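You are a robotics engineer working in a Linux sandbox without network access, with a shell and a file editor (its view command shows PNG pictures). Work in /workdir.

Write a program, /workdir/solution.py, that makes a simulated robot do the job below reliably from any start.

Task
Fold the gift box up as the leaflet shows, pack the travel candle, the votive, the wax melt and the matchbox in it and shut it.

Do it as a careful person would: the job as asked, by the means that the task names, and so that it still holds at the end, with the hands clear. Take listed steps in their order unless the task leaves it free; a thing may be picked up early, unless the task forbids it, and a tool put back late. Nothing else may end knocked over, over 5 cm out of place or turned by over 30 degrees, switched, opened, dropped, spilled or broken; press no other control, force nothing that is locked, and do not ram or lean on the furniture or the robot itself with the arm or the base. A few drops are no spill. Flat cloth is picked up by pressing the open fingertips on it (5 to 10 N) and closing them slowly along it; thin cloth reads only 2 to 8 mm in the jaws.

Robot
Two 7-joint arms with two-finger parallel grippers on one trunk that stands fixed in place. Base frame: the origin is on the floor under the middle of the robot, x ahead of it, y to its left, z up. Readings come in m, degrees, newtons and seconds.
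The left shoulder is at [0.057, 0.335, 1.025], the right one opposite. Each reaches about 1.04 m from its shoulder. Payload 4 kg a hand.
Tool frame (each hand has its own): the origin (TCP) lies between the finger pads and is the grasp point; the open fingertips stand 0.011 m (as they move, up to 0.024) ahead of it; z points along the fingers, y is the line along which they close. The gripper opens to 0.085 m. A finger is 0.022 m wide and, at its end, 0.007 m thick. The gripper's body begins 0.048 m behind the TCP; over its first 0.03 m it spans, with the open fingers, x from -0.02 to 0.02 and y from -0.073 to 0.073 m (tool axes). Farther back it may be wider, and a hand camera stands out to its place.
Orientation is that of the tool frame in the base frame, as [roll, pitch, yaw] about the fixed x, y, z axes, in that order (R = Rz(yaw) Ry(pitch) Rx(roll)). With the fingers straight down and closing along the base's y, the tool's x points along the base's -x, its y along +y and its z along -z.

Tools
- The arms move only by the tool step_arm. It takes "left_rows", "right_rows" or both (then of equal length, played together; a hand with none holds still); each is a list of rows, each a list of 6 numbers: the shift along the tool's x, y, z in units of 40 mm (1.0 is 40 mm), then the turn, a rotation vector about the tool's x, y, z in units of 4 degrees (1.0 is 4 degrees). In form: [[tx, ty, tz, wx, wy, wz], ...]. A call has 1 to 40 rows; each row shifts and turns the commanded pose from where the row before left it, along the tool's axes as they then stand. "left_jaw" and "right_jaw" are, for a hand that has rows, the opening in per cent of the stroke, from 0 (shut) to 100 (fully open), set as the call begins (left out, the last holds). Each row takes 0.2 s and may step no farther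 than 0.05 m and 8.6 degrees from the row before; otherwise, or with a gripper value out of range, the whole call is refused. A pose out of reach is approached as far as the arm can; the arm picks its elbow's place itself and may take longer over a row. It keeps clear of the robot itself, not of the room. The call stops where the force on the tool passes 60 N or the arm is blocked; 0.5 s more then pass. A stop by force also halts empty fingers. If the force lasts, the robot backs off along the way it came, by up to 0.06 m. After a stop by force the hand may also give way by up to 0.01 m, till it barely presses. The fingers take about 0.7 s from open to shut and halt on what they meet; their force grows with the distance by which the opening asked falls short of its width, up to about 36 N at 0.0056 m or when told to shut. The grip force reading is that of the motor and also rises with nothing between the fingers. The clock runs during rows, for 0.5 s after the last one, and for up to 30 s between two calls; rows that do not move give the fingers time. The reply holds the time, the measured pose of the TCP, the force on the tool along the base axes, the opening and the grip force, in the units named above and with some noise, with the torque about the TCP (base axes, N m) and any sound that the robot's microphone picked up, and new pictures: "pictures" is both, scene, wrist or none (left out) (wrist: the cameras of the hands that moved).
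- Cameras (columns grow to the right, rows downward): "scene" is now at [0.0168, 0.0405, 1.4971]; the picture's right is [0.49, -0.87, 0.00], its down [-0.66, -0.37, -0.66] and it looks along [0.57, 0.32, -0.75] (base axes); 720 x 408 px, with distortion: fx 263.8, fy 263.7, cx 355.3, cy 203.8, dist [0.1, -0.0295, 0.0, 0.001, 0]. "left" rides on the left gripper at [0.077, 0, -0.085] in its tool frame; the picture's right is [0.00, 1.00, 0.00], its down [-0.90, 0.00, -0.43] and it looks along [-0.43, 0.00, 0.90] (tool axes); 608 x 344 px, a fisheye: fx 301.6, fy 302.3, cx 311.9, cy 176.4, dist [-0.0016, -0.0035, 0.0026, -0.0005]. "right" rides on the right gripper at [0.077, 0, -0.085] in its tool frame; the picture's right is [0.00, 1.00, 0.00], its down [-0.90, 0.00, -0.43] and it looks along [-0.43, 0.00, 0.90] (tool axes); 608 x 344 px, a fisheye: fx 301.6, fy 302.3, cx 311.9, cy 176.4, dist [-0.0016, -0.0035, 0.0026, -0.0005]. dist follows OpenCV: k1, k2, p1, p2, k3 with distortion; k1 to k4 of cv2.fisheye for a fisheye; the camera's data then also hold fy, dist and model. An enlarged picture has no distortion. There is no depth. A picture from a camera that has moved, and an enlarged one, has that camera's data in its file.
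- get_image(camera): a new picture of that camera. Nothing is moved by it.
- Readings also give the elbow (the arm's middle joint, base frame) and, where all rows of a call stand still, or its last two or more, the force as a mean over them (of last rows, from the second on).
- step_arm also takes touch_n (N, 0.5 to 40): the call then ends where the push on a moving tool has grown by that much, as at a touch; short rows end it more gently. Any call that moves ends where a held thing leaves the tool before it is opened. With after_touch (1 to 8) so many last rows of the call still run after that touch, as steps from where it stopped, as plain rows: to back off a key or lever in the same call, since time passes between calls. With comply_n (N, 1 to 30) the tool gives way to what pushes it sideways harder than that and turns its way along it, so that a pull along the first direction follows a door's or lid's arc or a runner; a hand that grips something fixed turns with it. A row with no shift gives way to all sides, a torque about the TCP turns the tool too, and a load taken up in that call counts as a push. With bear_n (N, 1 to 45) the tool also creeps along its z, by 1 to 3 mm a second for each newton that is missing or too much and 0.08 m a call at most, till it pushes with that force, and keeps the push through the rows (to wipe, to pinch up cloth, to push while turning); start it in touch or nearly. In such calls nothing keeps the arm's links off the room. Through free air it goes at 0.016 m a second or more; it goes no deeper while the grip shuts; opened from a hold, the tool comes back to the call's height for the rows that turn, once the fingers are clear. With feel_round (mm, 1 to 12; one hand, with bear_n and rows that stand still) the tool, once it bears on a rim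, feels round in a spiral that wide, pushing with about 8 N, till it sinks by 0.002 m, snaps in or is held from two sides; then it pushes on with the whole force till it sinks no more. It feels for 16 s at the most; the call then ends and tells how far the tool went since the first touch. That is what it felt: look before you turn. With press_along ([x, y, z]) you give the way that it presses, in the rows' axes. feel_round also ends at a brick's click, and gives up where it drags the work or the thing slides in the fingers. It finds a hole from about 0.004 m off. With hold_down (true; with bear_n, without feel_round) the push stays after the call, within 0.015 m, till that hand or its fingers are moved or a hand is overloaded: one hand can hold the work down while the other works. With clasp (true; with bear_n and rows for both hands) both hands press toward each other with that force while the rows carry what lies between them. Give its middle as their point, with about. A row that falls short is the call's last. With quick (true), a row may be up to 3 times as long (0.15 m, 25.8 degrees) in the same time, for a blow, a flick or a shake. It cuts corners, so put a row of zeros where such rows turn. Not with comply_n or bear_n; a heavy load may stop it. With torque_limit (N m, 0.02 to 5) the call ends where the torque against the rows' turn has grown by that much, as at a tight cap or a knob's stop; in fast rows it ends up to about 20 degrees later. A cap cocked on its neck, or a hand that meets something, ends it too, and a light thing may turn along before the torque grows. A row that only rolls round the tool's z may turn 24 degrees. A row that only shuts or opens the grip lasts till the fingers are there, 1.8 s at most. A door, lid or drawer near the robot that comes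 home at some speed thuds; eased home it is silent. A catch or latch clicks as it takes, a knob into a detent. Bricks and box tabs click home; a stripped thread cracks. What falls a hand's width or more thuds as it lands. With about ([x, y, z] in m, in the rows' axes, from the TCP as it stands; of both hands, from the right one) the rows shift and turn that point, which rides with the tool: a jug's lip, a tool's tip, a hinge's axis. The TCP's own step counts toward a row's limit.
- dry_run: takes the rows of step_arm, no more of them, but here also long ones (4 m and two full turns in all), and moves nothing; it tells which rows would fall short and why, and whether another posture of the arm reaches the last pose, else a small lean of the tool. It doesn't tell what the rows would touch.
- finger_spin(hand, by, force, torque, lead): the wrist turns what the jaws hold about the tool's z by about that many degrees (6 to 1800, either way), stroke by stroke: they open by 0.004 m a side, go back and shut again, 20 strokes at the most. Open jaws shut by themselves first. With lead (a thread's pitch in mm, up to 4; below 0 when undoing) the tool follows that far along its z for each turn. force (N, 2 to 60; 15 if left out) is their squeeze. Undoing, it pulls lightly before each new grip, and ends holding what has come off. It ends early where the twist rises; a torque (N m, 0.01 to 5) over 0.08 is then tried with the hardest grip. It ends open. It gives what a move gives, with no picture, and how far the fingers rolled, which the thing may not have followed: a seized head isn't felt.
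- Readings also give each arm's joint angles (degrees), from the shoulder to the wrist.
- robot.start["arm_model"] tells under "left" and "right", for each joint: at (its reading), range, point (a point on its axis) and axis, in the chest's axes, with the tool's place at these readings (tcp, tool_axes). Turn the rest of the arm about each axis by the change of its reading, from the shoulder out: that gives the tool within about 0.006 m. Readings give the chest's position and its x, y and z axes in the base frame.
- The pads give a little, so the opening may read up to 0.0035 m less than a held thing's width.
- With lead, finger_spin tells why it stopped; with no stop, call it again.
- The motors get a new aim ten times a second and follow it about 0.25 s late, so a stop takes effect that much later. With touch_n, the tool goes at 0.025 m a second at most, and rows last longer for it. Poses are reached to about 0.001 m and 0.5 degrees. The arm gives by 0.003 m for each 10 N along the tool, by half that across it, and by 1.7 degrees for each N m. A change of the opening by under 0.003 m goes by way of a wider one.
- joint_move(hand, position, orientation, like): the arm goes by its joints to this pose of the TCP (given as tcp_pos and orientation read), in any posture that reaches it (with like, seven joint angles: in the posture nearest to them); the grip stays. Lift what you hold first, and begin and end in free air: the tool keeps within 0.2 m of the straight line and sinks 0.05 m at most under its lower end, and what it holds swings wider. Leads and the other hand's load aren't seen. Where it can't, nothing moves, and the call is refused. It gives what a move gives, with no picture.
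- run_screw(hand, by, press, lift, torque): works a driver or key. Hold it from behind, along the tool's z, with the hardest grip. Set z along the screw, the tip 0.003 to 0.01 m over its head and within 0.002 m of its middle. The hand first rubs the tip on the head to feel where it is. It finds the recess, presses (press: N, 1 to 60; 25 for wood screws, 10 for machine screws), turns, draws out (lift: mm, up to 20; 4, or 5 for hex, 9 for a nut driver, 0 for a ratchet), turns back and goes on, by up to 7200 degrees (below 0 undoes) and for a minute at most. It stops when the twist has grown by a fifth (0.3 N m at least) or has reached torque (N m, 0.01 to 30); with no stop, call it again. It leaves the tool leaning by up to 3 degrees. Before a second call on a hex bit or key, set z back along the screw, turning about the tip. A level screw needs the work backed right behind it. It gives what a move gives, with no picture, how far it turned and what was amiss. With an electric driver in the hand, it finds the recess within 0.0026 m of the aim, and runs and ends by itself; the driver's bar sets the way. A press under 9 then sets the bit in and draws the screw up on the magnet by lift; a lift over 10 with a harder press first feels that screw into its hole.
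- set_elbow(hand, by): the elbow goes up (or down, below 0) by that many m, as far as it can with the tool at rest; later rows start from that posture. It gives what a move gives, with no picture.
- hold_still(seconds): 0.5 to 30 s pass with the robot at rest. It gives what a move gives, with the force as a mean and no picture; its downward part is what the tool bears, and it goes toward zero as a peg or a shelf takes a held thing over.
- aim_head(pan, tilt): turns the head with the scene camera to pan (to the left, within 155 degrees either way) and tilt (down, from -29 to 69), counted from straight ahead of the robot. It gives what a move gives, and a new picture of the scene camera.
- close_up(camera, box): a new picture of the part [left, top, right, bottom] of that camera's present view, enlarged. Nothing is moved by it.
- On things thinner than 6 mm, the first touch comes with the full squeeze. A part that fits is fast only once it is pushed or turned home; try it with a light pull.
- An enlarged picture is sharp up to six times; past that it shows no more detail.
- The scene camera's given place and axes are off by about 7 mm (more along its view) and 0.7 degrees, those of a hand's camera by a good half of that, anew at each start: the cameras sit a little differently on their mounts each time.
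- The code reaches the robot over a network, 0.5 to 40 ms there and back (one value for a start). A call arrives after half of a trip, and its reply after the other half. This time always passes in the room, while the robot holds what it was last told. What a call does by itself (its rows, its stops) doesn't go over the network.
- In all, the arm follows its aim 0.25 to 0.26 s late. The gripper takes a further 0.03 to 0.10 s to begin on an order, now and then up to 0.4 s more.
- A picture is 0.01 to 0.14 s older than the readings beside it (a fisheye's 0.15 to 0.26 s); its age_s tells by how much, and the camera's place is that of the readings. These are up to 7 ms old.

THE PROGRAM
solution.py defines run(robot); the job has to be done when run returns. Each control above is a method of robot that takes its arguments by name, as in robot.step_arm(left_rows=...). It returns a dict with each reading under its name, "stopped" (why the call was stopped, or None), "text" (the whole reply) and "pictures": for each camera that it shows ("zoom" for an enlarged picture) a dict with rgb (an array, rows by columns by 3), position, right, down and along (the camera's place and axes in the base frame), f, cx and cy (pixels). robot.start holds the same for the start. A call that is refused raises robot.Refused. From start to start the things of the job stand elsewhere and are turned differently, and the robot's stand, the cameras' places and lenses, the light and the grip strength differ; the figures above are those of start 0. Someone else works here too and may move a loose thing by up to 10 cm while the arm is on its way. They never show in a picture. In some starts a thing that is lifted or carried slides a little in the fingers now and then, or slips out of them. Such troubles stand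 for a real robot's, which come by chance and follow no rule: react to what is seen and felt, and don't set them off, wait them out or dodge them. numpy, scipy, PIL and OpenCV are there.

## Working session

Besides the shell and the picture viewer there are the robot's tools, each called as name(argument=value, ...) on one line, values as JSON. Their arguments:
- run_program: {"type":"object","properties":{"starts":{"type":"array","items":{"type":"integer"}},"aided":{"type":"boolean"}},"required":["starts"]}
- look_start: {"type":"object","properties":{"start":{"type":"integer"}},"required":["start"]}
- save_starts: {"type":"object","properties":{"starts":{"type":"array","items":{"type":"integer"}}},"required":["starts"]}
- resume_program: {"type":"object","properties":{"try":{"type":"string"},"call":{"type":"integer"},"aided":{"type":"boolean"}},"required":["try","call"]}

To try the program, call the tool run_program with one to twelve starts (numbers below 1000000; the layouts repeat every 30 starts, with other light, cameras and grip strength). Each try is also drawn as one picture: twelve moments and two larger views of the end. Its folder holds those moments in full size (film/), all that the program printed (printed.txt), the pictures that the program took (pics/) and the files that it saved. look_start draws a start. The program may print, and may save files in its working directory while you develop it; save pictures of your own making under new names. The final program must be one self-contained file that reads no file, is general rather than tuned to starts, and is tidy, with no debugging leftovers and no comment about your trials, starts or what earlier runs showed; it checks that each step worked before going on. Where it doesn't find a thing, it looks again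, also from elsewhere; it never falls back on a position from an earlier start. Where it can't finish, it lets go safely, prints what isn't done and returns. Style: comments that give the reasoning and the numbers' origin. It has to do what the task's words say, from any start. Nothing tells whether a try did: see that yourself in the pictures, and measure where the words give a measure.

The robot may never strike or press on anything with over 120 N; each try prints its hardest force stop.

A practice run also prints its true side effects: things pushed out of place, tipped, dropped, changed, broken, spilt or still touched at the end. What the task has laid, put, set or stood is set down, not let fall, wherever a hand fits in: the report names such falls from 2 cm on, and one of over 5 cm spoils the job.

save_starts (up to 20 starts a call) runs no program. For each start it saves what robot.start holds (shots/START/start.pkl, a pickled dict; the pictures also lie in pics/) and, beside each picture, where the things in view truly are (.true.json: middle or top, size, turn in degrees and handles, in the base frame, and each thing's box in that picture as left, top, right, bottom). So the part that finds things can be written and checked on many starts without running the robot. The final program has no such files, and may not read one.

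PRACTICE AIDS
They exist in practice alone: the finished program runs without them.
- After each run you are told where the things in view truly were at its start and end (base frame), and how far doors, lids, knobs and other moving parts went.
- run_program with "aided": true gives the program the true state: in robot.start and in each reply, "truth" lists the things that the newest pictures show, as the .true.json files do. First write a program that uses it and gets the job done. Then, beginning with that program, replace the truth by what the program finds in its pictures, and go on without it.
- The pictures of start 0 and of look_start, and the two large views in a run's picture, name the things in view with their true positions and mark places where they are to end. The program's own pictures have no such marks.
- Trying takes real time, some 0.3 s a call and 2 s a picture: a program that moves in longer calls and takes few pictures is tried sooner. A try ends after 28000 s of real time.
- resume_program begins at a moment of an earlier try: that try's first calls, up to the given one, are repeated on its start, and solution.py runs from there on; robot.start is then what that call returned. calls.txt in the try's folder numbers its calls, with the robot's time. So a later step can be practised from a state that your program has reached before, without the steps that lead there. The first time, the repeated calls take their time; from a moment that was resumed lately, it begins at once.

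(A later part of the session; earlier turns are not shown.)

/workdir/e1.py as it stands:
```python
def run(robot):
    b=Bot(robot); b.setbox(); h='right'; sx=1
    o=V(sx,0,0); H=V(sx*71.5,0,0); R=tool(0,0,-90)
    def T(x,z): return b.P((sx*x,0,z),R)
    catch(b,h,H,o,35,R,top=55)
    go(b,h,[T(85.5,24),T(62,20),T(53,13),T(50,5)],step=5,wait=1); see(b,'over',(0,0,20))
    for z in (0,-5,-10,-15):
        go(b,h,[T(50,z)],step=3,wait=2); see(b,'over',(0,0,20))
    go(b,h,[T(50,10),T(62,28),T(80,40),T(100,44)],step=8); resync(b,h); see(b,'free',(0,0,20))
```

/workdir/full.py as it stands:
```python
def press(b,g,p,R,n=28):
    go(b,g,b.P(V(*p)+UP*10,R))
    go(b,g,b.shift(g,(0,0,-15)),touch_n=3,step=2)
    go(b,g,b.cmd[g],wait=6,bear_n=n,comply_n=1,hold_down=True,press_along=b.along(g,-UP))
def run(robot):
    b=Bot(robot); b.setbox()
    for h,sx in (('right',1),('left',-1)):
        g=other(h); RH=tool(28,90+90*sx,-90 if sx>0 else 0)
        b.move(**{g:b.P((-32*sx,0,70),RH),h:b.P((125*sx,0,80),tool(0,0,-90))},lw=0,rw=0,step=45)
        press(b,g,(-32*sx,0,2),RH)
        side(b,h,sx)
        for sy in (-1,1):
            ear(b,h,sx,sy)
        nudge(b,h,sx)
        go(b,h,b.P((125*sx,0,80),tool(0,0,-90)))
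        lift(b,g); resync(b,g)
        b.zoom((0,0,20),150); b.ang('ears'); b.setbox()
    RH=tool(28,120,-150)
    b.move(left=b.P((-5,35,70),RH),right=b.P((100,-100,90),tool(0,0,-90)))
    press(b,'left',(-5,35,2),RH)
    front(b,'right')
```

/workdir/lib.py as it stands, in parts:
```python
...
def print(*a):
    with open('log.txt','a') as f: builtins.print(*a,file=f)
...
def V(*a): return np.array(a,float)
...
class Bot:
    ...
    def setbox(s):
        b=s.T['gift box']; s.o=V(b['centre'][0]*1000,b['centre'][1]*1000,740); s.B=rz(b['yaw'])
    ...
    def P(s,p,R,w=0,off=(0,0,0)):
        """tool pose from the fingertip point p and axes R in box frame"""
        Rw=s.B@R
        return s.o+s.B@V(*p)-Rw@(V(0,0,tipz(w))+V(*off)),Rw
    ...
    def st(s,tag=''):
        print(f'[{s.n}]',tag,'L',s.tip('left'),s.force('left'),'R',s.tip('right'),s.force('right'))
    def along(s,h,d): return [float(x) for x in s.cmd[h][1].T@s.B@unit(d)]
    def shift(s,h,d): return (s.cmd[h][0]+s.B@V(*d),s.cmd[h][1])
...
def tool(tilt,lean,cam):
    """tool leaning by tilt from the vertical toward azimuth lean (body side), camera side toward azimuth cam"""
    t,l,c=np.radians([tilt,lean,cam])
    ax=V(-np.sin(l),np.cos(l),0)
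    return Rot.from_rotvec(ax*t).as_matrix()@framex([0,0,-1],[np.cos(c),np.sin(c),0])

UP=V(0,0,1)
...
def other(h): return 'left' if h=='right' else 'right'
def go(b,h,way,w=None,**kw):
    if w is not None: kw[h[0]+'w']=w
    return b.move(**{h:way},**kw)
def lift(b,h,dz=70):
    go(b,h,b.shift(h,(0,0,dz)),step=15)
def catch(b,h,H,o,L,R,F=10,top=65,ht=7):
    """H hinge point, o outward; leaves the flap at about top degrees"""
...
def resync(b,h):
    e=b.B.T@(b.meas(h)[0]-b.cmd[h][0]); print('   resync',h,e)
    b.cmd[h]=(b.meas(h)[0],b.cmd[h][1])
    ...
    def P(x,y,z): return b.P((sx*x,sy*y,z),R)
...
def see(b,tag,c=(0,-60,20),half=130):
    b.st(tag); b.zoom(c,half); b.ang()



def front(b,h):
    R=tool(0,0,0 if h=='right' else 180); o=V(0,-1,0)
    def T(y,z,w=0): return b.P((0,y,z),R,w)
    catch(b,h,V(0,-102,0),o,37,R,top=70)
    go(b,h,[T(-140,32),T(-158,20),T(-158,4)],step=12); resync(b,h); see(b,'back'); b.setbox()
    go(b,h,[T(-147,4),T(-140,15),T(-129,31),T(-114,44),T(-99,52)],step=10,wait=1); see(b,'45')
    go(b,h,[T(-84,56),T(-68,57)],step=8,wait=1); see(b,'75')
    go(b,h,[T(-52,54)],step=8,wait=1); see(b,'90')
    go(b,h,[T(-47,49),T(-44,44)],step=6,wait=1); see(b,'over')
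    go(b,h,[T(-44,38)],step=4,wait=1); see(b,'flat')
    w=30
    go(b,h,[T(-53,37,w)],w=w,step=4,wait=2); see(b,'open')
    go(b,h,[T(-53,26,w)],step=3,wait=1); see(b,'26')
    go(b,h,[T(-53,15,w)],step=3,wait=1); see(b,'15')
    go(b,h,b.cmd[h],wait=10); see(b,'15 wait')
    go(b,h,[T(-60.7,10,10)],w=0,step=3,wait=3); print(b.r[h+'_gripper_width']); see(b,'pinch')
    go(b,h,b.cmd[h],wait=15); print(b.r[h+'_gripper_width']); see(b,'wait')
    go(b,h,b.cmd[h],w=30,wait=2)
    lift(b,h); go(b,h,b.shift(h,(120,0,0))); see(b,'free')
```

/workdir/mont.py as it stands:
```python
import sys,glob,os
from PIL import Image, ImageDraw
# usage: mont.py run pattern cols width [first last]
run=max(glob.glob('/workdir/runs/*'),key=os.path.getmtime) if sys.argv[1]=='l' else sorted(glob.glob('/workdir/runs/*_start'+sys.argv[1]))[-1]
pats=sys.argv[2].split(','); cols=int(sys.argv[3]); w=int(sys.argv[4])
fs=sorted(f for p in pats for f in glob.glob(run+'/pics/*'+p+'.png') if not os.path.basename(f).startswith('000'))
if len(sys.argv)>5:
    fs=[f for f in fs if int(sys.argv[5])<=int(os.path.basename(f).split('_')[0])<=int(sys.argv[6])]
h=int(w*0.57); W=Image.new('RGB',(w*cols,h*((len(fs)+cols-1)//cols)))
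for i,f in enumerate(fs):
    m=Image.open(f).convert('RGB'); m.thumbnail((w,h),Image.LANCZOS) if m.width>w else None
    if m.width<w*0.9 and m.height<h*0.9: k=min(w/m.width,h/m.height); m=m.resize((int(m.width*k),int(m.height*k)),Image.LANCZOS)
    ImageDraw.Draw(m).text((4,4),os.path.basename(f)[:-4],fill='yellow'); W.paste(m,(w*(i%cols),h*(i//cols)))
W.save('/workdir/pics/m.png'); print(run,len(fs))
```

```bash
cd /workdir && ./L | cut -c1-200; python3 mont.py l zoom 3 480
```

```text
/workdir/runs/024_start1
[8] push L [-31.9   0.3   3.1] [-0.7 -0.6 26.6] R [112.   -0.3  -0.4] [ 7.8 -0.1  4.1]
[9] up L [-32.7   0.1   3.1] [-2.1 -1.4 27. ] R [95.  -0.4 28.6] [10.4 -1.8  7.5]
[10] over L [-33.    0.2   3. ] [-2.2 -0.3 26.6] R [49.1  0.6 10. ] [15.2 -6.  30.6]
   resync right [-5.9 -0.1 -0.4]
[13] swept L [-32.9   0.2   3.1] [-2.2 -0.9 28.2] R [ 47.7 -34.    9.1] [ 0.1 -0.8  0.1]
[16] swept L [-32.9   0.2   3. ] [-1.8 -0.8 27.9] R [49.2 33.6 10.7] [-0.2  0.3 -0.8]
   resync left [ -2.3  -3.3 -13.6]
[22] ears BW=0 FW=0 IW=-0 LBE=0 LFE=0 LS=0 RBE=81 RFE=82 RS=85 WT=-0 | box [-0.9 -1.1  1. ] yaw -96.0 tilt 0
[30] push L [-111.6   -0.5   -0.2] [-7.5  0.2  4. ] R [31.2  1.8  7.4] [ 1.2 -1.2 27.6]
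[31] up L [-95.4  -0.8  28.5] [-9.2 -1.3  5.1] R [31.6  1.9  7.3] [ 2.6 -1.6 27.3]
[32] over L [-49.4  -0.4  10.1] [-14.6  -6.8  29. ] R [31.7  1.8  7.2] [ 2.4 -0.7 27.2]
   resync left [ 6.2 -0.6 -0.6]
[35] swept L [-49.1 -33.8  12. ] [ 0.1  0.6 -0.5] R [31.7  1.9  7.2] [ 2.6 -1.  28.2]
[38] swept L [-48.3  33.3   9.4] [-0.6 -0.1 -0.3] R [31.6  1.9  7.3] [ 1.7 -1.  27.7]
   resync right [  2.8  -0.3 -15.4]
[44] ears BW=0 FW=0 IW=-0 LBE=85 LFE=82 LS=85 RBE=81 RFE=82 RS=85 WT=-0 | box [1.  0.1 1. ] yaw -96.0 tilt 0
  STOP  ['left hand out of reach, approached as far as the arm can: row 1 (row 1: joint 6, 7 at its end (1 is at the shoulder); short by 0.03 m and 1.0 degrees)']
  STOP  ['left hand out of reach, approached as far as the arm can: row 1 (row 1: joint 6, 7 at its end (1 is at the shoulder); short by 0.0 m and 0.0 degrees)']
[52] push L [-5.1 31.5 40.3] [ 0.2  0.2 -0.1] R [  -1.3 -129.1   -0.3] [ 0.2 -1.4  2.7]
[53] up L [-5.2 31.6 40.3] [ 0.5 -1.1 -0.7] R [  -0.7 -102.7   33.4] [0.1 0.5 0.1]
   resync right [-0.9  0.2 -1.3]
[54] back L [-5.2 31.6 40.3] [ 0.6 -0.   0.1] R [  -0.9 -157.8    2.7] [ 0.6 -0.1 -0.1]
[55]  BW=0 FW=-0 IW=-0 LBE=85 LFE=81 LS=85 RBE=81 RFE=82 RS=85 WT=-0 | box [ 0.2 17.1  2. ] yaw -96.0 tilt 0
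[56] 45 L [-5.4 14.5 40.3] [-0.7  0.   0.2] R [  0.3 -98.9  51.8] [ 0.1 -0.2  0.5]
[57]  BW=0 FW=-0 IW=-0 LBE=85 LFE=81 LS=85 RBE=81 RFE=82 RS=85 WT=-0 | box [0. 0. 2.] yaw -96.0 tilt 0
[58] 75 L [-5.3 14.5 40.3] [-1.   0.1  0.6] R [  0.3 -67.3  58.2] [ 0.2  0.  -0.2]
[59]  BW=0 FW=-0 IW=-0 LBE=85 LFE=81 LS=85 RBE=81 RFE=82 RS=85 WT=-0 | box [0. 0. 2.] yaw -96.0 tilt 0
[60] 90 L [-7.3 17.5 39.5] [-1.  10.2 -2.1] R [ -1.1 -57.1  54.8] [  0.7 -12.    2. ]
[61]  BW=0 FW=-0 IW=-0 LBE=85 LFE=81 LS=85 RBE=81 RFE=82 RS=85 WT=-0 | box [0. 0. 2.] yaw -96.0 tilt 0
[62] over L [-8.9 19.3 36. ] [-0.7 18.6 -9.8] R [ -2.8 -51.   49.7] [  1.1 -18.5   8.6]
[63]  BW=0 FW=-0 IW=-0 LBE=85 LFE=81 LS=85 RBE=81 RFE=82 RS=85 WT=-0 | box [0. 0. 2.] yaw -96.0 tilt 0
[64] flat L [-8.5 19.6 37.4] [-2.  18.2 -7.3] R [ -2.4 -50.5  43.2] [  1.2 -17.7   7.5]
[65]  BW=0 FW=-0 IW=-0 LBE=85 LFE=81 LS=85 RBE=81 RFE=82 RS=85 WT=-0 | box [0. 0. 2.] yaw -96.0 tilt 0
[66] open L [-7.1 18.5 40.1] [-0.2 12.4 -1.9] R [ -1.2 -58.2  37.4] [  0.2 -12.2   1.9]
[67]  BW=0 FW=-0 IW=-0 LBE=85 LFE=81 LS=85 RBE=81 RFE=82 RS=85 WT=-0 | box [0. 0. 2.] yaw -96.0 tilt 0
[68] 26 L [-7.9 18.1 38.1] [-1.  11.1 -5. ] R [ -2.1 -57.6  29.4] [  0.7 -12.    4.9]
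[69]  BW=0 FW=-0 IW=-0 LBE=85 LFE=81 LS=85 RBE=81 RFE=82 RS=85 WT=-0 | box [0. 0. 2.] yaw -96.0 tilt 0
[70] 15 L [-7.5 17.7 39.7] [-2.3  7.1 -2.6] R [ -0.5 -56.1  16.6] [ 2.5 -8.3  2.4]
[71]  BW=0 FW=-0 IW=-0 LBE=85 LFE=81 LS=85 RBE=81 RFE=82 RS=85 WT=-0 | box [0. 0. 2.] yaw -96.0 tilt 0
[72] 15 wait L [-7.5 17.9 39.8] [-1.9  8.6 -2.2] R [ -0.2 -55.8  16.2] [ 1.9 -8.7  2.2]
[73]  BW=0 FW=-0 IW=-0 LBE=85 LFE=81 LS=85 RBE=81 RFE=82 RS=85 WT=-0 | box [0. 0. 2.] yaw -96.0 tilt 0
0.0002
[74] pinch L [-5.2 14.7 40.3] [-0.1 -0.1  0.1] R [  0.6 -61.2  10.7] [ 0.3 -0.1  0.2]
[75]  BW=0 FW=-0 IW=-0 LBE=85 LFE=81 LS=85 RBE=81 RFE=82 RS=85 WT=-0 | box [0. 0. 2.] yaw -96.0 tilt 0
0.0002
[76] wait L [-5.2 14.7 40.3] [0.  0.  0.1] R [  0.6 -61.2  10.8] [-0.1 -0.1  0.1]
[77]  BW=0 FW=-0 IW=-0 LBE=85 LFE=81 LS=85 RBE=81 RFE=82 RS=85 WT=-0 | box [0. 0. 2.] yaw -96.0 tilt 0
[80] free L [-5.3 14.8 40.4] [-0.5 -0.3 -0.3] R [121.9 -60.2  79.9] [ 0.2 -0.3  0.2]
[81]  BW=0 FW=-0 LBE=85 LFE=81 LS=85 L=-0 RBE=81 RFE=82 RS=85 WT=-0 | box [0. 0. 2.] yaw -96.0 tilt 0
/workdir/runs/024_start1 15
```

```bash
cd /workdir && sed -i 's/RH=tool(28,120,-150)/RH=tool(28,140,-90)/; s/(-5,35,/(-18,38,/g' full.py && python3 - <<'E'
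s=open('full.py').read()
a=s.index("    for h,sx in"); e=s.index("    RH=tool(28,140,-90)")
open('e1.py','w').write(s[:a]+s[e:])
E
cat lib.py e1.py > solution.py; sed -n 43,46p runs/024_start1/calls.txt
```

```text
43 88.3 s step_arm
44 88.3 s close_up
45 92.2 s step_arm
46 93.7 s step_arm
```

resume_program(try="024_start1", call=44, aided=true)

```text
start 1: the program ran to its end; ended at 136 s after 38 calls; force stops 0; side effects: gift is still touched; picture: runs/025_start1/film.png
truly, at the start (base frame, m): gift box middle [0.456, -0.012, 0.741], turned -96.0 degrees; travel candle middle [0.413, 0.299, 0.753], turned 32.0 degrees; gift box inside top [0.457, -0.013, 0.743], turned -96.0 degrees; votive middle [0.376, -0.165, 0.754], turned -50.0 degrees; wax melt middle [0.503, 0.171, 0.749], turned 31.0 degrees; matchbox middle [0.425, -0.25, 0.748], turned -29.0 degrees; gift box left side middle [0.466, 0.076, 0.741], turned to 0.0 degrees (shut 90.0, open 0.0); gift box left front ear middle [0.384, 0.085, 0.741], turned to 0.0 degrees (shut 90.0, open 0.0); gift box right side middle [0.446, -0.101, 0.741], turned to 0.0 degrees (shut 90.0, open 0.0); gift box left back ear middle [0.546, 0.067, 0.741], turned to 0.0 degrees (shut 90.0, open 0.0); gift box right front ear middle [0.364, -0.091, 0.741], turned to 0.0 degrees (shut 90.0, open 0.0); gift box right back ear middle [0.526, -0.11, 0.741], turned to 0.0 degrees (shut 90.0, open 0.0); gift box front wall middle [0.374, -0.003, 0.741], turned to -0.0 degrees (shut 90.0, open 0.0); gift box wall top middle [0.354, -0.001, 0.741], turned to 0.0 degrees (shut 90.0, open 0.0); gift box inner wall middle [0.333, 0.001, 0.741], turned to 0.0 degrees (shut 90.0, open 0.0); gift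 box back wall middle [0.537, -0.021, 0.741], turned to -0.0 degrees (shut 90.0, open 0.0)
truly, at the end (base frame, m): gift box middle [0.457, -0.012, 0.741], turned -96.0 degrees; travel candle middle [0.413, 0.299, 0.753], turned 32.0 degrees; gift box inside top [0.459, -0.012, 0.743], turned -96.0 degrees; votive middle [0.376, -0.165, 0.754], turned -50.0 degrees; wax melt middle [0.503, 0.171, 0.749], turned 31.0 degrees; matchbox middle [0.425, -0.25, 0.748], turned -29.0 degrees; gift box left back ear middle [0.53, 0.034, 0.76], turned to 71.8 degrees (shut 90.0, open 0.0); gift box back wall middle [0.538, -0.021, 0.741], turned to 0.3 degrees (shut 90.0, open 0.0); gift box left side middle [0.465, 0.06, 0.759], turned to 84.6 degrees (shut 90.0, open 0.0); gift box right back ear middle [0.515, -0.072, 0.76], turned to 80.8 degrees (shut 90.0, open 0.0); gift box right side middle [0.449, -0.085, 0.759], turned to 85.4 degrees (shut 90.0, open 0.0); gift box right front ear middle [0.388, -0.057, 0.76], turned to 82.2 degrees (shut 90.0, open 0.0); gift box left front ear middle [0.399, 0.047, 0.761], turned to 81.4 degrees (shut 90.0, open 0.0); gift box lid middle [0.614, -0.03, 0.742], turned to -0.1 degrees (shut 90.0, open 0.0); gift box left lid wing middle [0.626, 0.049, 0.742], turned to -0.0 degrees (shut 90.0, open 0.0); gift box front wall middle [0.376, -0.003, 0.742], turned to -0.1 degrees (shut 90.0, open 0.0)
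truly, parts that move: gift box left side turns from 90 (shut) to 0 (open) degrees: 0 at the start, 0 to 161.1 on the way, 84.6 at the end; gift box left front ear turns from 90 (shut) to 0 (open) degrees: 0 at the start, -78.9 to 160.8 on the way, 81.4 at the end; gift box right side turns from 90 (shut) to 0 (open) degrees: 0 at the start, 0 to 161.3 on the way, 85.4 at the end; gift box left back ear turns from 90 (shut) to 0 (open) degrees: 0 at the start, -78.9 to 160.4 on the way, 71.8 at the end; gift box right front ear turns from 90 (shut) to 0 (open) degrees: 0 at the start, -78.9 to 160.9 on the way, 82.2 at the end; gift box right back ear turns from 90 (shut) to 0 (open) degrees: 0 at the start, -78.9 to 160.9 on the way, 80.8 at the end; gift box front wall turns from 90 (shut) to 0 (open) degrees: -0 at the start, -0.2 to -0 on the way, -0.1 at the end; gift box wall top turns from 90 (shut) to 0 (open) degrees: 0 at the start, 0 to 56.6 on the way, 24.7 at the end
```

```bash
cd /workdir && ./L | cut -c1-200; python3 mont.py l zoom 3 480 58 200
```

```text
/workdir/runs/025_start1
[9] push L [-17.4  38.1   5.6] [-0.4 -1.  26.5] R [   0.7 -143.7   -0.2] [-0.1 -7.5  3.5]
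[10] up L [-17.8  39.6   5.6] [-0.7  0.3 27.9] R [   0.8 -116.2   36.4] [ 3.6 -6.3  9. ]
   resync right [ 1.1  5.  -1.6]
[11] back L [-17.8  39.6   5.6] [-0.5  1.2 27.6] R [   1.1 -152.9    2.4] [ 0.2 -0.6  0.6]
[12]  BW=0 FW=-0 IW=2 LBE=72 LFE=81 LS=85 RBE=81 RFE=82 RS=85 WT=25 | box [-0.2  2.   1. ] yaw -96.0 tilt 0
[13] 45 L [-17.6  37.7   5.6] [-1.3 -0.5 28. ] R [ -0.4 -99.   52.8] [0.1 0.1 0. ]
[14]  BW=0 FW=-0 IW=2 LBE=72 LFE=81 LS=85 RBE=81 RFE=82 RS=85 WT=25 | box [0. 0. 1.] yaw -96.0 tilt 0
[15] 75 L [-17.6  37.7   5.6] [ 0.  -0.2 27.3] R [ -0.8 -68.   58.8] [ 0.  -0.1 -0.3]
[16]  BW=0 FW=-0 IW=2 LBE=72 LFE=81 LS=85 RBE=81 RFE=82 RS=85 WT=25 | box [0. 0. 1.] yaw -96.0 tilt 0
[17] 90 L [-17.6  37.7   5.6] [-1.   0.8 27.8] R [ -1.4 -52.2  55. ] [-0.1  0.6  0.8]
[18]  BW=0 FW=-0 IW=2 LBE=72 LFE=81 LS=85 RBE=81 RFE=82 RS=85 WT=25 | box [0. 0. 1.] yaw -96.0 tilt 0
[19] over L [-17.6  37.7   5.6] [-0.7  0.3 27.5] R [ -1.1 -43.7  44.9] [ 0.1 -0.9 -0.4]
[20]  BW=0 FW=-0 IW=2 LBE=72 LFE=81 LS=85 RBE=81 RFE=82 RS=85 WT=25 | box [0. 0. 1.] yaw -96.0 tilt 0
[21] flat L [-17.6  37.7   5.6] [-0.3  1.3 27.7] R [ -0.7 -44.1  39.6] [0.  0.  0.2]
[22]  BW=0 FW=-0 IW=2 LBE=72 LFE=81 LS=85 RBE=81 RFE=82 RS=85 WT=25 | box [0. 0. 1.] yaw -96.0 tilt 0
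[23] open L [-17.6  37.7   5.6] [-0.4  0.3 27.8] R [ -0.1 -53.3  37.4] [ 0.4  0.3 -0.3]
[24]  BW=0 FW=-0 IW=2 LBE=72 LFE=81 LS=85 RBE=81 RFE=82 RS=85 WT=25 | box [0. 0. 1.] yaw -96.0 tilt 0
[25] 26 L [-17.6  37.6   5.6] [-0.2  1.1 27.8] R [ -0.9 -53.7  26.9] [ 0.4 -0.3 -0.4]
[26]  BW=0 FW=-0 IW=2 LBE=72 LFE=81 LS=85 RBE=81 RFE=82 RS=85 WT=25 | box [0. 0. 1.] yaw -96.0 tilt 0
[27] 15 L [-17.6  37.6   5.6] [-1.8  0.5 27.8] R [ -1.  -53.2  15.9] [1.4 0.4 0.1]
[28]  BW=0 FW=-0 IW=2 LBE=72 LFE=81 LS=85 RBE=81 RFE=82 RS=85 WT=25 | box [0. 0. 1.] yaw -96.0 tilt 0
[29] 15 wait L [-17.6  37.6   5.6] [-0.5  0.4 27.7] R [ -1.  -53.1  16.2] [ 0.1  0.1 -0. ]
[30]  BW=0 FW=-0 IW=2 LBE=72 LFE=81 LS=85 RBE=81 RFE=82 RS=85 WT=25 | box [0. 0. 1.] yaw -96.0 tilt 0
0.0
[31] pinch L [-17.6  37.6   5.6] [-0.5  0.3 27.8] R [ -0.1 -61.2  10.7] [ 0.  -0.2  0. ]
[32]  BW=0 FW=-0 IW=2 LBE=72 LFE=81 LS=85 RBE=81 RFE=82 RS=85 WT=25 | box [0. 0. 1.] yaw -96.0 tilt 0
0.0
[33] wait L [-17.6  37.6   5.6] [-0.5  0.5 27.6] R [ -0.1 -61.2  10.7] [ 0.1  0.  -0. ]
[34]  BW=0 FW=-0 IW=2 LBE=72 LFE=81 LS=85 RBE=81 RFE=82 RS=85 WT=25 | box [0. 0. 1.] yaw -96.0 tilt 0
[37] free L [-17.5  37.6   5.6] [-0.8  0.6 27.6] R [121.3 -60.1  81.6] [-0.5 -0.1  0.8]
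[38]  BW=0 FW=-0 LBE=72 LFE=81 LLW=-0 LS=85 L=-0 RBE=81 RFE=82 RS=85 | box [0. 0. 1.] yaw -96.0 tilt 0
/workdir/runs/025_start1 14
```

```bash
cd /workdir && python3 - <<'E'
s=open('lib.py').read()
a=s.index("def front(b,h):"); e=s.index("    w=30\n")
s=s[:a]+'''def front(b,h):
    R=tool(0,0,-90); o=V(0,-1,0)
    def T(y,z,w=0): return b.P((0,y,z),R,w)
    def C(y,z): return T(y-11,z)
    catch(b,h,V(0,-102,0),o,37,R,top=70,ht=11)
    go(b,h,[C(-133,32),C(-148,20),C(-148,5)],step=12); resync(b,h); see(b,'back'); b.setbox()
    go(b,h,[C(-132,5),C(-125,15),C(-114,31),C(-100,44),C(-88,51)],step=10,wait=1); see(b,'45')
    go(b,h,[C(-73,56),C(-58,57),C(-45,54)],step=8,wait=1); see(b,'90')
    go(b,h,[C(-40,48),C(-38,42),C(-38,37)],step=6,wait=1); see(b,'flat')
    R=tool(0,0,0 if h=='right' else 180)
    go(b,h,[T(-47,37)],rstep=8.5,wait=1); see(b,'spun')
'''+s[e:]
open('lib.py','w').write(s)
s=open('e1.py').read()
s=s.replace("tool(28,140,-90)","tool(28,145,-90)").replace("(-18,38,","(-20,32,")
open('e1.py','w').write(s)
E
cat lib.py e1.py > solution.py
```

```text
(no output)
```

resume_program(try="024_start1", call=44, aided=true)

```text
start 1: the program ran to its end; ended at 137 s after 36 calls; force stops 0; side effects: gift is still touched; gift left side is still touched; picture: runs/026_start1/film.png
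truly, at the start (base frame, m): gift box middle [0.456, -0.012, 0.741], turned -96.0 degrees; travel candle middle [0.413, 0.299, 0.753], turned 32.0 degrees; gift box inside top [0.457, -0.013, 0.743], turned -96.0 degrees; votive middle [0.376, -0.165, 0.754], turned -50.0 degrees; wax melt middle [0.503, 0.171, 0.749], turned 31.0 degrees; matchbox middle [0.425, -0.25, 0.748], turned -29.0 degrees; gift box left side middle [0.466, 0.076, 0.741], turned to 0.0 degrees (shut 90.0, open 0.0); gift box left front ear middle [0.384, 0.085, 0.741], turned to 0.0 degrees (shut 90.0, open 0.0); gift box right side middle [0.446, -0.101, 0.741], turned to 0.0 degrees (shut 90.0, open 0.0); gift box left back ear middle [0.546, 0.067, 0.741], turned to 0.0 degrees (shut 90.0, open 0.0); gift box right front ear middle [0.364, -0.091, 0.741], turned to 0.0 degrees (shut 90.0, open 0.0); gift box right back ear middle [0.526, -0.11, 0.741], turned to 0.0 degrees (shut 90.0, open 0.0); gift box front wall middle [0.374, -0.003, 0.741], turned to -0.0 degrees (shut 90.0, open 0.0); gift box wall top middle [0.354, -0.001, 0.741], turned to 0.0 degrees (shut 90.0, open 0.0); gift box inner wall middle [0.333, 0.001, 0.741], turned to 0.0 degrees (shut 90.0, open 0.0); gift box back wall middle [0.537, -0.021, 0.741], turned to -0.0 degrees (shut 90.0, open 0.0)
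truly, at the end (base frame, m): gift box middle [0.459, -0.012, 0.741], turned -96.0 degrees; travel candle middle [0.413, 0.299, 0.753], turned 32.0 degrees; gift box inside top [0.46, -0.012, 0.743], turned -96.0 degrees; votive middle [0.376, -0.165, 0.754], turned -50.0 degrees; wax melt middle [0.503, 0.171, 0.749], turned 31.0 degrees; matchbox middle [0.425, -0.25, 0.748], turned -29.0 degrees; gift box left back ear middle [0.527, 0.033, 0.76], turned to 84.7 degrees (shut 90.0, open 0.0); gift box left side middle [0.467, 0.06, 0.759], turned to 86.5 degrees (shut 90.0, open 0.0); gift box back wall middle [0.54, -0.021, 0.741], turned to 0.4 degrees (shut 90.0, open 0.0); gift box right back ear middle [0.516, -0.072, 0.76], turned to 80.8 degrees (shut 90.0, open 0.0); gift box left front ear middle [0.402, 0.046, 0.76], turned to 83.7 degrees (shut 90.0, open 0.0); gift box right side middle [0.451, -0.085, 0.759], turned to 85.4 degrees (shut 90.0, open 0.0); gift box right front ear middle [0.39, -0.057, 0.761], turned to 82.9 degrees (shut 90.0, open 0.0); gift box inner wall middle [0.389, -0.005, 0.783], turned to 63.4 degrees (shut 90.0, open 0.0); gift box front wall middle [0.384, -0.004, 0.755], turned to 51.8 degrees (shut 90.0, open 0.0); gift box wall top middle [0.374, -0.003, 0.773], turned to 39.8 degrees (shut 90.0, open 0.0)
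truly, parts that move: gift box left side turns from 90 (shut) to 0 (open) degrees: 0 at the start, 0 to 86.8 on the way, 86.5 at the end; gift box left front ear turns from 90 (shut) to 0 (open) degrees: 0 at the start, 0 to 102.8 on the way, 83.7 at the end; gift box right side turns from 90 (shut) to 0 (open) degrees: 0 at the start, 0 to 87.2 on the way, 85.4 at the end; gift box left back ear turns from 90 (shut) to 0 (open) degrees: 0 at the start, 0 to 84.7 on the way, 84.7 at the end; gift box right front ear turns from 90 (shut) to 0 (open) degrees: 0 at the start, 0 to 98.8 on the way, 82.9 at the end; gift box right back ear turns from 90 (shut) to 0 (open) degrees: 0 at the start, 0 to 80.9 on the way, 80.8 at the end; gift box front wall turns from 90 (shut) to 0 (open) degrees: -0 at the start, -0 to 91.1 on the way, 51.8 at the end; gift box wall top turns from 90 (shut) to 0 (open) degrees: 0 at the start, 0 to 76.2 on the way, 39.8 at the end
```

```bash
cd /workdir && ./L | cut -c1-200; python3 mont.py l zoom 3 480 58 200
```

```text
/workdir/runs/026_start1
[9] push L [-19.5  31.8   5. ] [-1.  -1.8 26.7] R [   0.8 -149.    -0.1] [ 0.9 -7.6  3.7]
[10] up L [-19.6  34.6   5.2] [ 0.2  2.1 27.3] R [   0.1 -118.9   33.9] [-0.  -2.5  2. ]
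   resync right [ 0.8  5.1 -0.9]
[11] back L [-19.6  34.5   5.2] [ 1.2  2.1 27.6] R [   0.9 -153.9    4.1] [0.6 1.1 0. ]
[12]  BW=0 FW=0 IW=4 LBE=85 LFE=81 LS=83 RBE=81 RFE=82 RS=85 WT=23 | box [-0.4  4.   1. ] yaw -96.0 tilt 0
[13] 45 L [-19.2  30.5   5.2] [ 0.2  1.2 27.4] R [  -1.  -100.1   51.1] [ 1.1 -3.2  1.5]
[14]  BW=0 FW=40 IW=12 LBE=85 LFE=81 LS=83 RBE=81 RFE=82 RS=85 WT=48 | box [0. 0. 1.] yaw -96.0 tilt 0
[15] 90 L [-19.3  30.5   5.2] [ 0.9  1.5 26.6] R [ -0.9 -55.1  56. ] [-0.7 -0.4  1.2]
[16]  BW=0 FW=90 IW=10 LBE=85 LFE=93 LS=81 RBE=81 RFE=92 RS=84 WT=40 | box [0. 0. 1.] yaw -96.0 tilt 0
[17] flat L [-19.3  30.5   5.2] [ 0.7  1.7 27.3] R [ -0.9 -47.1  40.6] [-0.5 -0.5  5.4]
[18]  BW=0 FW=91 IW=18 LBE=85 LFE=100 LS=83 RBE=81 RFE=97 RS=85 WT=68 | box [0. 0. 1.] yaw -96.0 tilt 0
[19] spun L [-19.3  30.5   5.2] [-0.1  1.7 28.1] R [ -0.5 -44.4  40. ] [0.9 0.5 5.8]
[20]  BW=0 FW=87 IW=16 LBE=85 LFE=96 LS=84 RBE=81 RFE=92 RS=85 WT=76 | box [0. 0. 1.] yaw -96.0 tilt 0
[21] open L [-19.3  30.4   5.2] [ 0.5  2.  27.3] R [ -0.9 -51.4  39.8] [-0.8 -0.5  3.4]
[22]  BW=0 FW=91 IW=14 LBE=85 LFE=103 LS=84 RBE=81 RFE=98 RS=86 WT=74 | box [0. 0. 1.] yaw -96.0 tilt 0
[23] 26 L [-19.3  30.4   5.2] [ 0.7  2.  26.7] R [ -0.9 -50.5  30.5] [-0.4  0.1  7.9]
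[24]  BW=0 FW=91 IW=45 LBE=85 LFE=100 LS=84 RBE=81 RFE=99 RS=86 WT=66 | box [0. 0. 1.] yaw -96.0 tilt 0
[25] 15 L [-19.3  30.4   5.2] [ 0.9  0.5 26.9] R [ -0.8 -50.8  17.5] [ 0.4 -0.6  3.8]
[26]  BW=0 FW=90 IW=67 LBE=85 LFE=94 LS=85 RBE=81 RFE=93 RS=86 WT=67 | box [0. 0. 1.] yaw -96.0 tilt 0
[27] 15 wait L [-19.4  30.3   5.2] [ 0.8  1.9 27.4] R [ -0.7 -51.1  16.9] [-0.4  0.4  3.4]
[28]  BW=0 FW=89 IW=67 LBE=85 LFE=93 LS=85 RBE=81 RFE=92 RS=86 WT=68 | box [0. 0. 1.] yaw -96.0 tilt 0
0.0094
[29] pinch L [-19.3  30.3   5.2] [ 1.   2.2 27.9] R [ -1.1 -61.2  13.4] [ 1.1 -3.3  6.4]
[30]  BW=0 FW=90 IW=111 LBE=85 LFE=90 LS=86 RBE=81 RFE=90 RS=86 WT=69 | box [0. 0. 1.] yaw -96.0 tilt 0
0.0094
[31] wait L [-19.5  30.4   5.2] [ 1.   2.3 27.7] R [ -1.1 -61.1  13.4] [ 1.4 -4.   6.7]
[32]  BW=0 FW=90 IW=111 LBE=85 LFE=90 LS=87 RBE=81 RFE=90 RS=87 WT=69 | box [0. 0. 1.] yaw -96.0 tilt 0
[35] free L [-19.5  30.2   5.3] [ 2.2  1.  28.9] R [120.7 -59.9  81.5] [-1.1 -0.1  0. ]
[36]  BW=0 FW=52 IW=63 LBE=85 LFE=84 LS=86 RBE=81 RFE=83 RS=85 WT=40 | box [0. 0. 1.] yaw -96.0 tilt 0
/workdir/runs/026_start1 13
```

```bash
cd /workdir && python3 - <<'E'
s=open('lib.py').read()
a=s.index("    R=tool(0,0,0 if h=='right' else 180)\n    go(b,h,[T(-47,37)]")
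s=s[:a]+'''    R=tool(0,0,0 if h=='right' else 180); g=other(h)
    def T(y,z,w=0): return b.P((22,y,z),R,w)
    go(b,h,[b.P((0,-47,37),R)],rstep=8.5,wait=1); see(b,'spun')
    R0=R
    def T(y,z,w=0,x=0): return b.P((x,y,z),R,w)
    w=30
    go(b,h,[T(-53,37,w),T(-53,26,w),T(-53,15,w)],w=w,step=4,wait=1); see(b,'15')
    go(b,h,[T(-60.7,12,8)],w=8,step=3,wait=3); print(b.r[h+'_gripper_width'],b.r[h+'_gripper_force']); see(b,'pinch')
    lift(b,g,60); resync(b,g)
    RP=tool(35,180,-90)
    go(b,g,[b.P((-60,0,70),RP),b.P((-52,-59,56),RP)]); see(b,'presser')
    go(b,g,b.shift(g,(0,0,-20)),touch_n=3,step=2); b.st('touch')
    for F in (15,25,40):
        go(b,g,b.cmd[g],wait=6,bear_n=F,press_along=b.along(g,-UP)); print(b.r['text'][-300:]); see(b,'press')
    lift(b,g,40)
    go(b,h,b.cmd[h],w=30,wait=2)
    lift(b,h); go(b,h,b.shift(h,(120,0,0))); see(b,'free')
'''
s=s.replace("see(b,'45')","b.st('45')").replace("; see(b,'90')","").replace("; see(b,'flat')","")
open('lib.py','w').write(s)
E
cat lib.py e1.py > solution.py
```

```text
(no output)
```

resume_program(try="024_start1", call=44, aided=true)

```text
start 1: the program ran to its end; ended at 138 s after 36 calls; force stops 0; side effects: none; picture: runs/027_start1/film.png
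truly, at the start (base frame, m): gift box middle [0.456, -0.012, 0.741], turned -96.0 degrees; travel candle middle [0.413, 0.299, 0.753], turned 32.0 degrees; gift box inside top [0.457, -0.013, 0.743], turned -96.0 degrees; votive middle [0.376, -0.165, 0.754], turned -50.0 degrees; wax melt middle [0.503, 0.171, 0.749], turned 31.0 degrees; matchbox middle [0.425, -0.25, 0.748], turned -29.0 degrees; gift box left side middle [0.466, 0.076, 0.741], turned to 0.0 degrees (shut 90.0, open 0.0); gift box left front ear middle [0.384, 0.085, 0.741], turned to 0.0 degrees (shut 90.0, open 0.0); gift box right side middle [0.446, -0.101, 0.741], turned to 0.0 degrees (shut 90.0, open 0.0); gift box left back ear middle [0.546, 0.067, 0.741], turned to 0.0 degrees (shut 90.0, open 0.0); gift box right front ear middle [0.364, -0.091, 0.741], turned to 0.0 degrees (shut 90.0, open 0.0); gift box right back ear middle [0.526, -0.11, 0.741], turned to 0.0 degrees (shut 90.0, open 0.0); gift box front wall middle [0.374, -0.003, 0.741], turned to -0.0 degrees (shut 90.0, open 0.0); gift box wall top middle [0.354, -0.001, 0.741], turned to 0.0 degrees (shut 90.0, open 0.0); gift box inner wall middle [0.333, 0.001, 0.741], turned to 0.0 degrees (shut 90.0, open 0.0); gift box back wall middle [0.537, -0.021, 0.741], turned to -0.0 degrees (shut 90.0, open 0.0)
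truly, at the end (base frame, m): gift box middle [0.458, -0.013, 0.741], turned -96.0 degrees; travel candle middle [0.413, 0.299, 0.753], turned 32.0 degrees; gift box inside top [0.46, -0.013, 0.743], turned -96.0 degrees; votive middle [0.376, -0.165, 0.754], turned -50.0 degrees; wax melt middle [0.503, 0.171, 0.749], turned 31.0 degrees; matchbox middle [0.425, -0.25, 0.748], turned -29.0 degrees; gift box left front ear middle [0.403, 0.044, 0.759], turned to 89.4 degrees (shut 90.0, open 0.0); gift box wall top middle [0.397, -0.007, 0.777], turned to 87.2 degrees (shut 90.0, open 0.0); gift box left side middle [0.466, 0.058, 0.759], turned to 88.7 degrees (shut 90.0, open 0.0); gift box inner wall middle [0.401, -0.007, 0.76], turned to 91.6 degrees (shut 90.0, open 0.0); gift box front wall middle [0.394, -0.006, 0.759], turned to 89.1 degrees (shut 90.0, open 0.0); gift box right front ear middle [0.392, -0.057, 0.759], turned to 89.4 degrees (shut 90.0, open 0.0); gift box right side middle [0.451, -0.085, 0.759], turned to 88.7 degrees (shut 90.0, open 0.0); gift box left back ear middle [0.526, 0.032, 0.759], turned to 84.7 degrees (shut 90.0, open 0.0); gift box right back ear middle [0.516, -0.071, 0.759], turned to 80.8 degrees (shut 90.0, open 0.0); gift box back wall middle [0.54, -0.022, 0.742], turned to 0.1 degrees (shut 90.0, open 0.0)
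truly, parts that move: gift box left side turns from 90 (shut) to 0 (open) degrees: 0 at the start, 0 to 88.7 on the way, 88.7 at the end; gift box left front ear turns from 90 (shut) to 0 (open) degrees: 0 at the start, 0 to 99.3 on the way, 89.4 at the end; gift box right side turns from 90 (shut) to 0 (open) degrees: 0 at the start, 0 to 88.7 on the way, 88.7 at the end; gift box left back ear turns from 90 (shut) to 0 (open) degrees: 0 at the start, 0 to 84.7 on the way, 84.7 at the end; gift box right front ear turns from 90 (shut) to 0 (open) degrees: 0 at the start, 0 to 97.3 on the way, 89.4 at the end; gift box right back ear turns from 90 (shut) to 0 (open) degrees: 0 at the start, 0 to 80.9 on the way, 80.8 at the end; gift box front wall turns from 90 (shut) to 0 (open) degrees: -0 at the start, -0 to 91.1 on the way, 89.1 at the end; gift box wall top turns from 90 (shut) to 0 (open) degrees: 0 at the start, 0 to 89.2 on the way, 87.2 at the end
```

```bash
cd /workdir && ./L | cut -c1-200; python3 mont.py l zoom 3 480 58 200
```

```text
/workdir/runs/027_start1
[9] push L [-19.4  31.7   5.2] [-0.5 -1.  27.4] R [  -0.5 -149.3   -0.3] [ 1.4 -7.4  4.1]
[10] up L [-19.5  34.1   4.9] [-0.8  1.4 27.8] R [  -0.9 -119.7   34.1] [ 0.  -3.1  1.8]
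   resync right [-0.2  5.7 -1.2]
[11] back L [-19.5  34.1   4.9] [-0.6  1.7 27.9] R [  -0.3 -153.3    3.8] [ 0.1 -0.6  0.6]
[12]  BW=0 FW=0 IW=4 LBE=85 LFE=81 LS=83 RBE=81 RFE=82 RS=85 WT=23 | box [0.7 3.1 1. ] yaw -96.0 tilt 0
[13] 45 L [-20.2  31.    4.9] [-1.2  0.3 28.3] R [  -0.5 -100.5   51.3] [ 0.4 -3.3  1.6]
[16] spun L [-20.2  31.    4.9] [-1.   0.9 29. ] R [ -0.2 -45.3  40. ] [ 1.2 -0.1  5.6]
[17]  BW=0 FW=89 IW=15 LBE=85 LFE=99 LS=84 RBE=81 RFE=95 RS=85 WT=74 | box [0. 0. 1.] yaw -96.0 tilt 0
[18] 15 L [-20.2  30.9   4.9] [-0.4  0.8 29.1] R [ -0.7 -50.9  18.3] [0.5 0.6 5. ]
[19]  BW=0 FW=90 IW=73 LBE=85 LFE=94 LS=85 RBE=81 RFE=93 RS=86 WT=67 | box [0. 0. 1.] yaw -96.0 tilt 0
0.0103 7.7
[20] pinch L [-20.2  31.    4.9] [-0.   1.7 28.4] R [ -0.7 -60.2  15.3] [ 0.5 -1.7  8.8]
[21]  BW=0 FW=90 IW=108 LBE=85 LFE=90 LS=86 RBE=81 RFE=90 RS=87 WT=69 | box [0. 0. 1.] yaw -96.0 tilt 0
   resync left [ -3.6  -5.5 -16.8]
[23] presser L [-52.7 -57.7  55.5] [-0.3  0.4  0.1] R [ -0.2 -60.5  12.9] [-0.9 -0.8  5.3]
[24]  BW=0 FW=90 IW=109 LBE=85 LFE=90 LS=87 RBE=81 RFE=90 RS=87 WT=71 | box [0. 0. 1.] yaw -96.0 tilt 0
[25] touch L [-52.1 -58.2  53.8] [ 0.7 -0.  -0.5] R [  0.7 -60.6  12.8] [0.7 0.2 0.3]
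_joint angles: [4.6, 71.8, -77.5, 100.4, 73.8, 74.7, 163.3]
right_elbow: [0.4577, -0.3086, 1.1616]
left joints allow a turn about the tool's z of: [70.0, -360.0]
chest position: [-0.0002, 0.0, 1.0248]
chest axes: [[1.0, 0.0, 0.0002], [0.0, 1.0, 0.0], [-0.0002, 0.0, 1.0]]
head pan, tilt: [-0.8, 60.6]
[26] press L [-52.3 -56.8  40. ] [-2.5 -1.3  9.4] R [  0.3 -60.5  12.5] [0.6 0.5 0.3]
[27]  BW=0 FW=90 IW=102 LBE=85 LFE=90 LS=88 RBE=81 RFE=90 RS=88 WT=78 | box [0. 0. 1.] yaw -96.0 tilt 0
  SOUND heard: click, click
, 71.9, -77.5, 100.3, 73.8, 74.7, 163.3]
right_elbow: [0.455, -0.3087, 1.1625]
left joints allow a turn about the tool's z of: [70.0, -360.0]
chest position: [-0.0003, 0.0, 1.0248]
chest axes: [[1.0, 0.0, 0.0003], [0.0, 1.0, 0.0], [-0.0003, 0.0, 1.0]]
head pan, tilt: [-0.8, 60.6]
heard: click, click
[28] press L [-52.3 -56.7  39.5] [-3.2 -2.4 23.6] R [  0.3 -60.5  12.5] [0.9 1.4 0. ]
[29]  BW=0 FW=90 IW=98 LBE=85 LFE=90 LS=88 RBE=81 RFE=90 RS=88 WT=82 | box [0. 0. 2.] yaw -96.0 tilt 0
t_joint angles: [4.6, 71.8, -77.5, 100.3, 73.8, 74.7, 163.2]
right_elbow: [0.455, -0.3087, 1.1625]
left joints allow a turn about the tool's z of: [70.0, -360.0]
chest position: [-0.0005, 0.0, 1.0248]
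chest axes: [[1.0, 0.0, 0.0005], [0.0, 1.0, 0.0], [-0.0005, 0.0, 1.0]]
head pan, tilt: [-0.8, 60.6]
[30] press L [-52.  -56.3  38.6] [-5.2 -3.7 38.1] R [  0.5 -60.6  12.4] [1.1 2.2 0.1]
[31]  BW=0 FW=91 IW=92 LBE=85 LFE=90 LS=89 RBE=81 RFE=90 RS=89 WT=89 | box [1.  0.1 2. ] yaw -96.0 tilt 0
[35] free L [-51.1 -59.1  61.7] [0.3 0.  1.1] R [122.6 -60.9  84. ] [ 1.  -0.5  0.4]
[36]  BW=0 FW=89 IW=92 LBE=85 LFE=89 LS=89 RBE=81 RFE=89 RS=89 WT=87 | box [0. 0. 1.] yaw -96.0 tilt 0
/workdir/runs/027_start1 10
```

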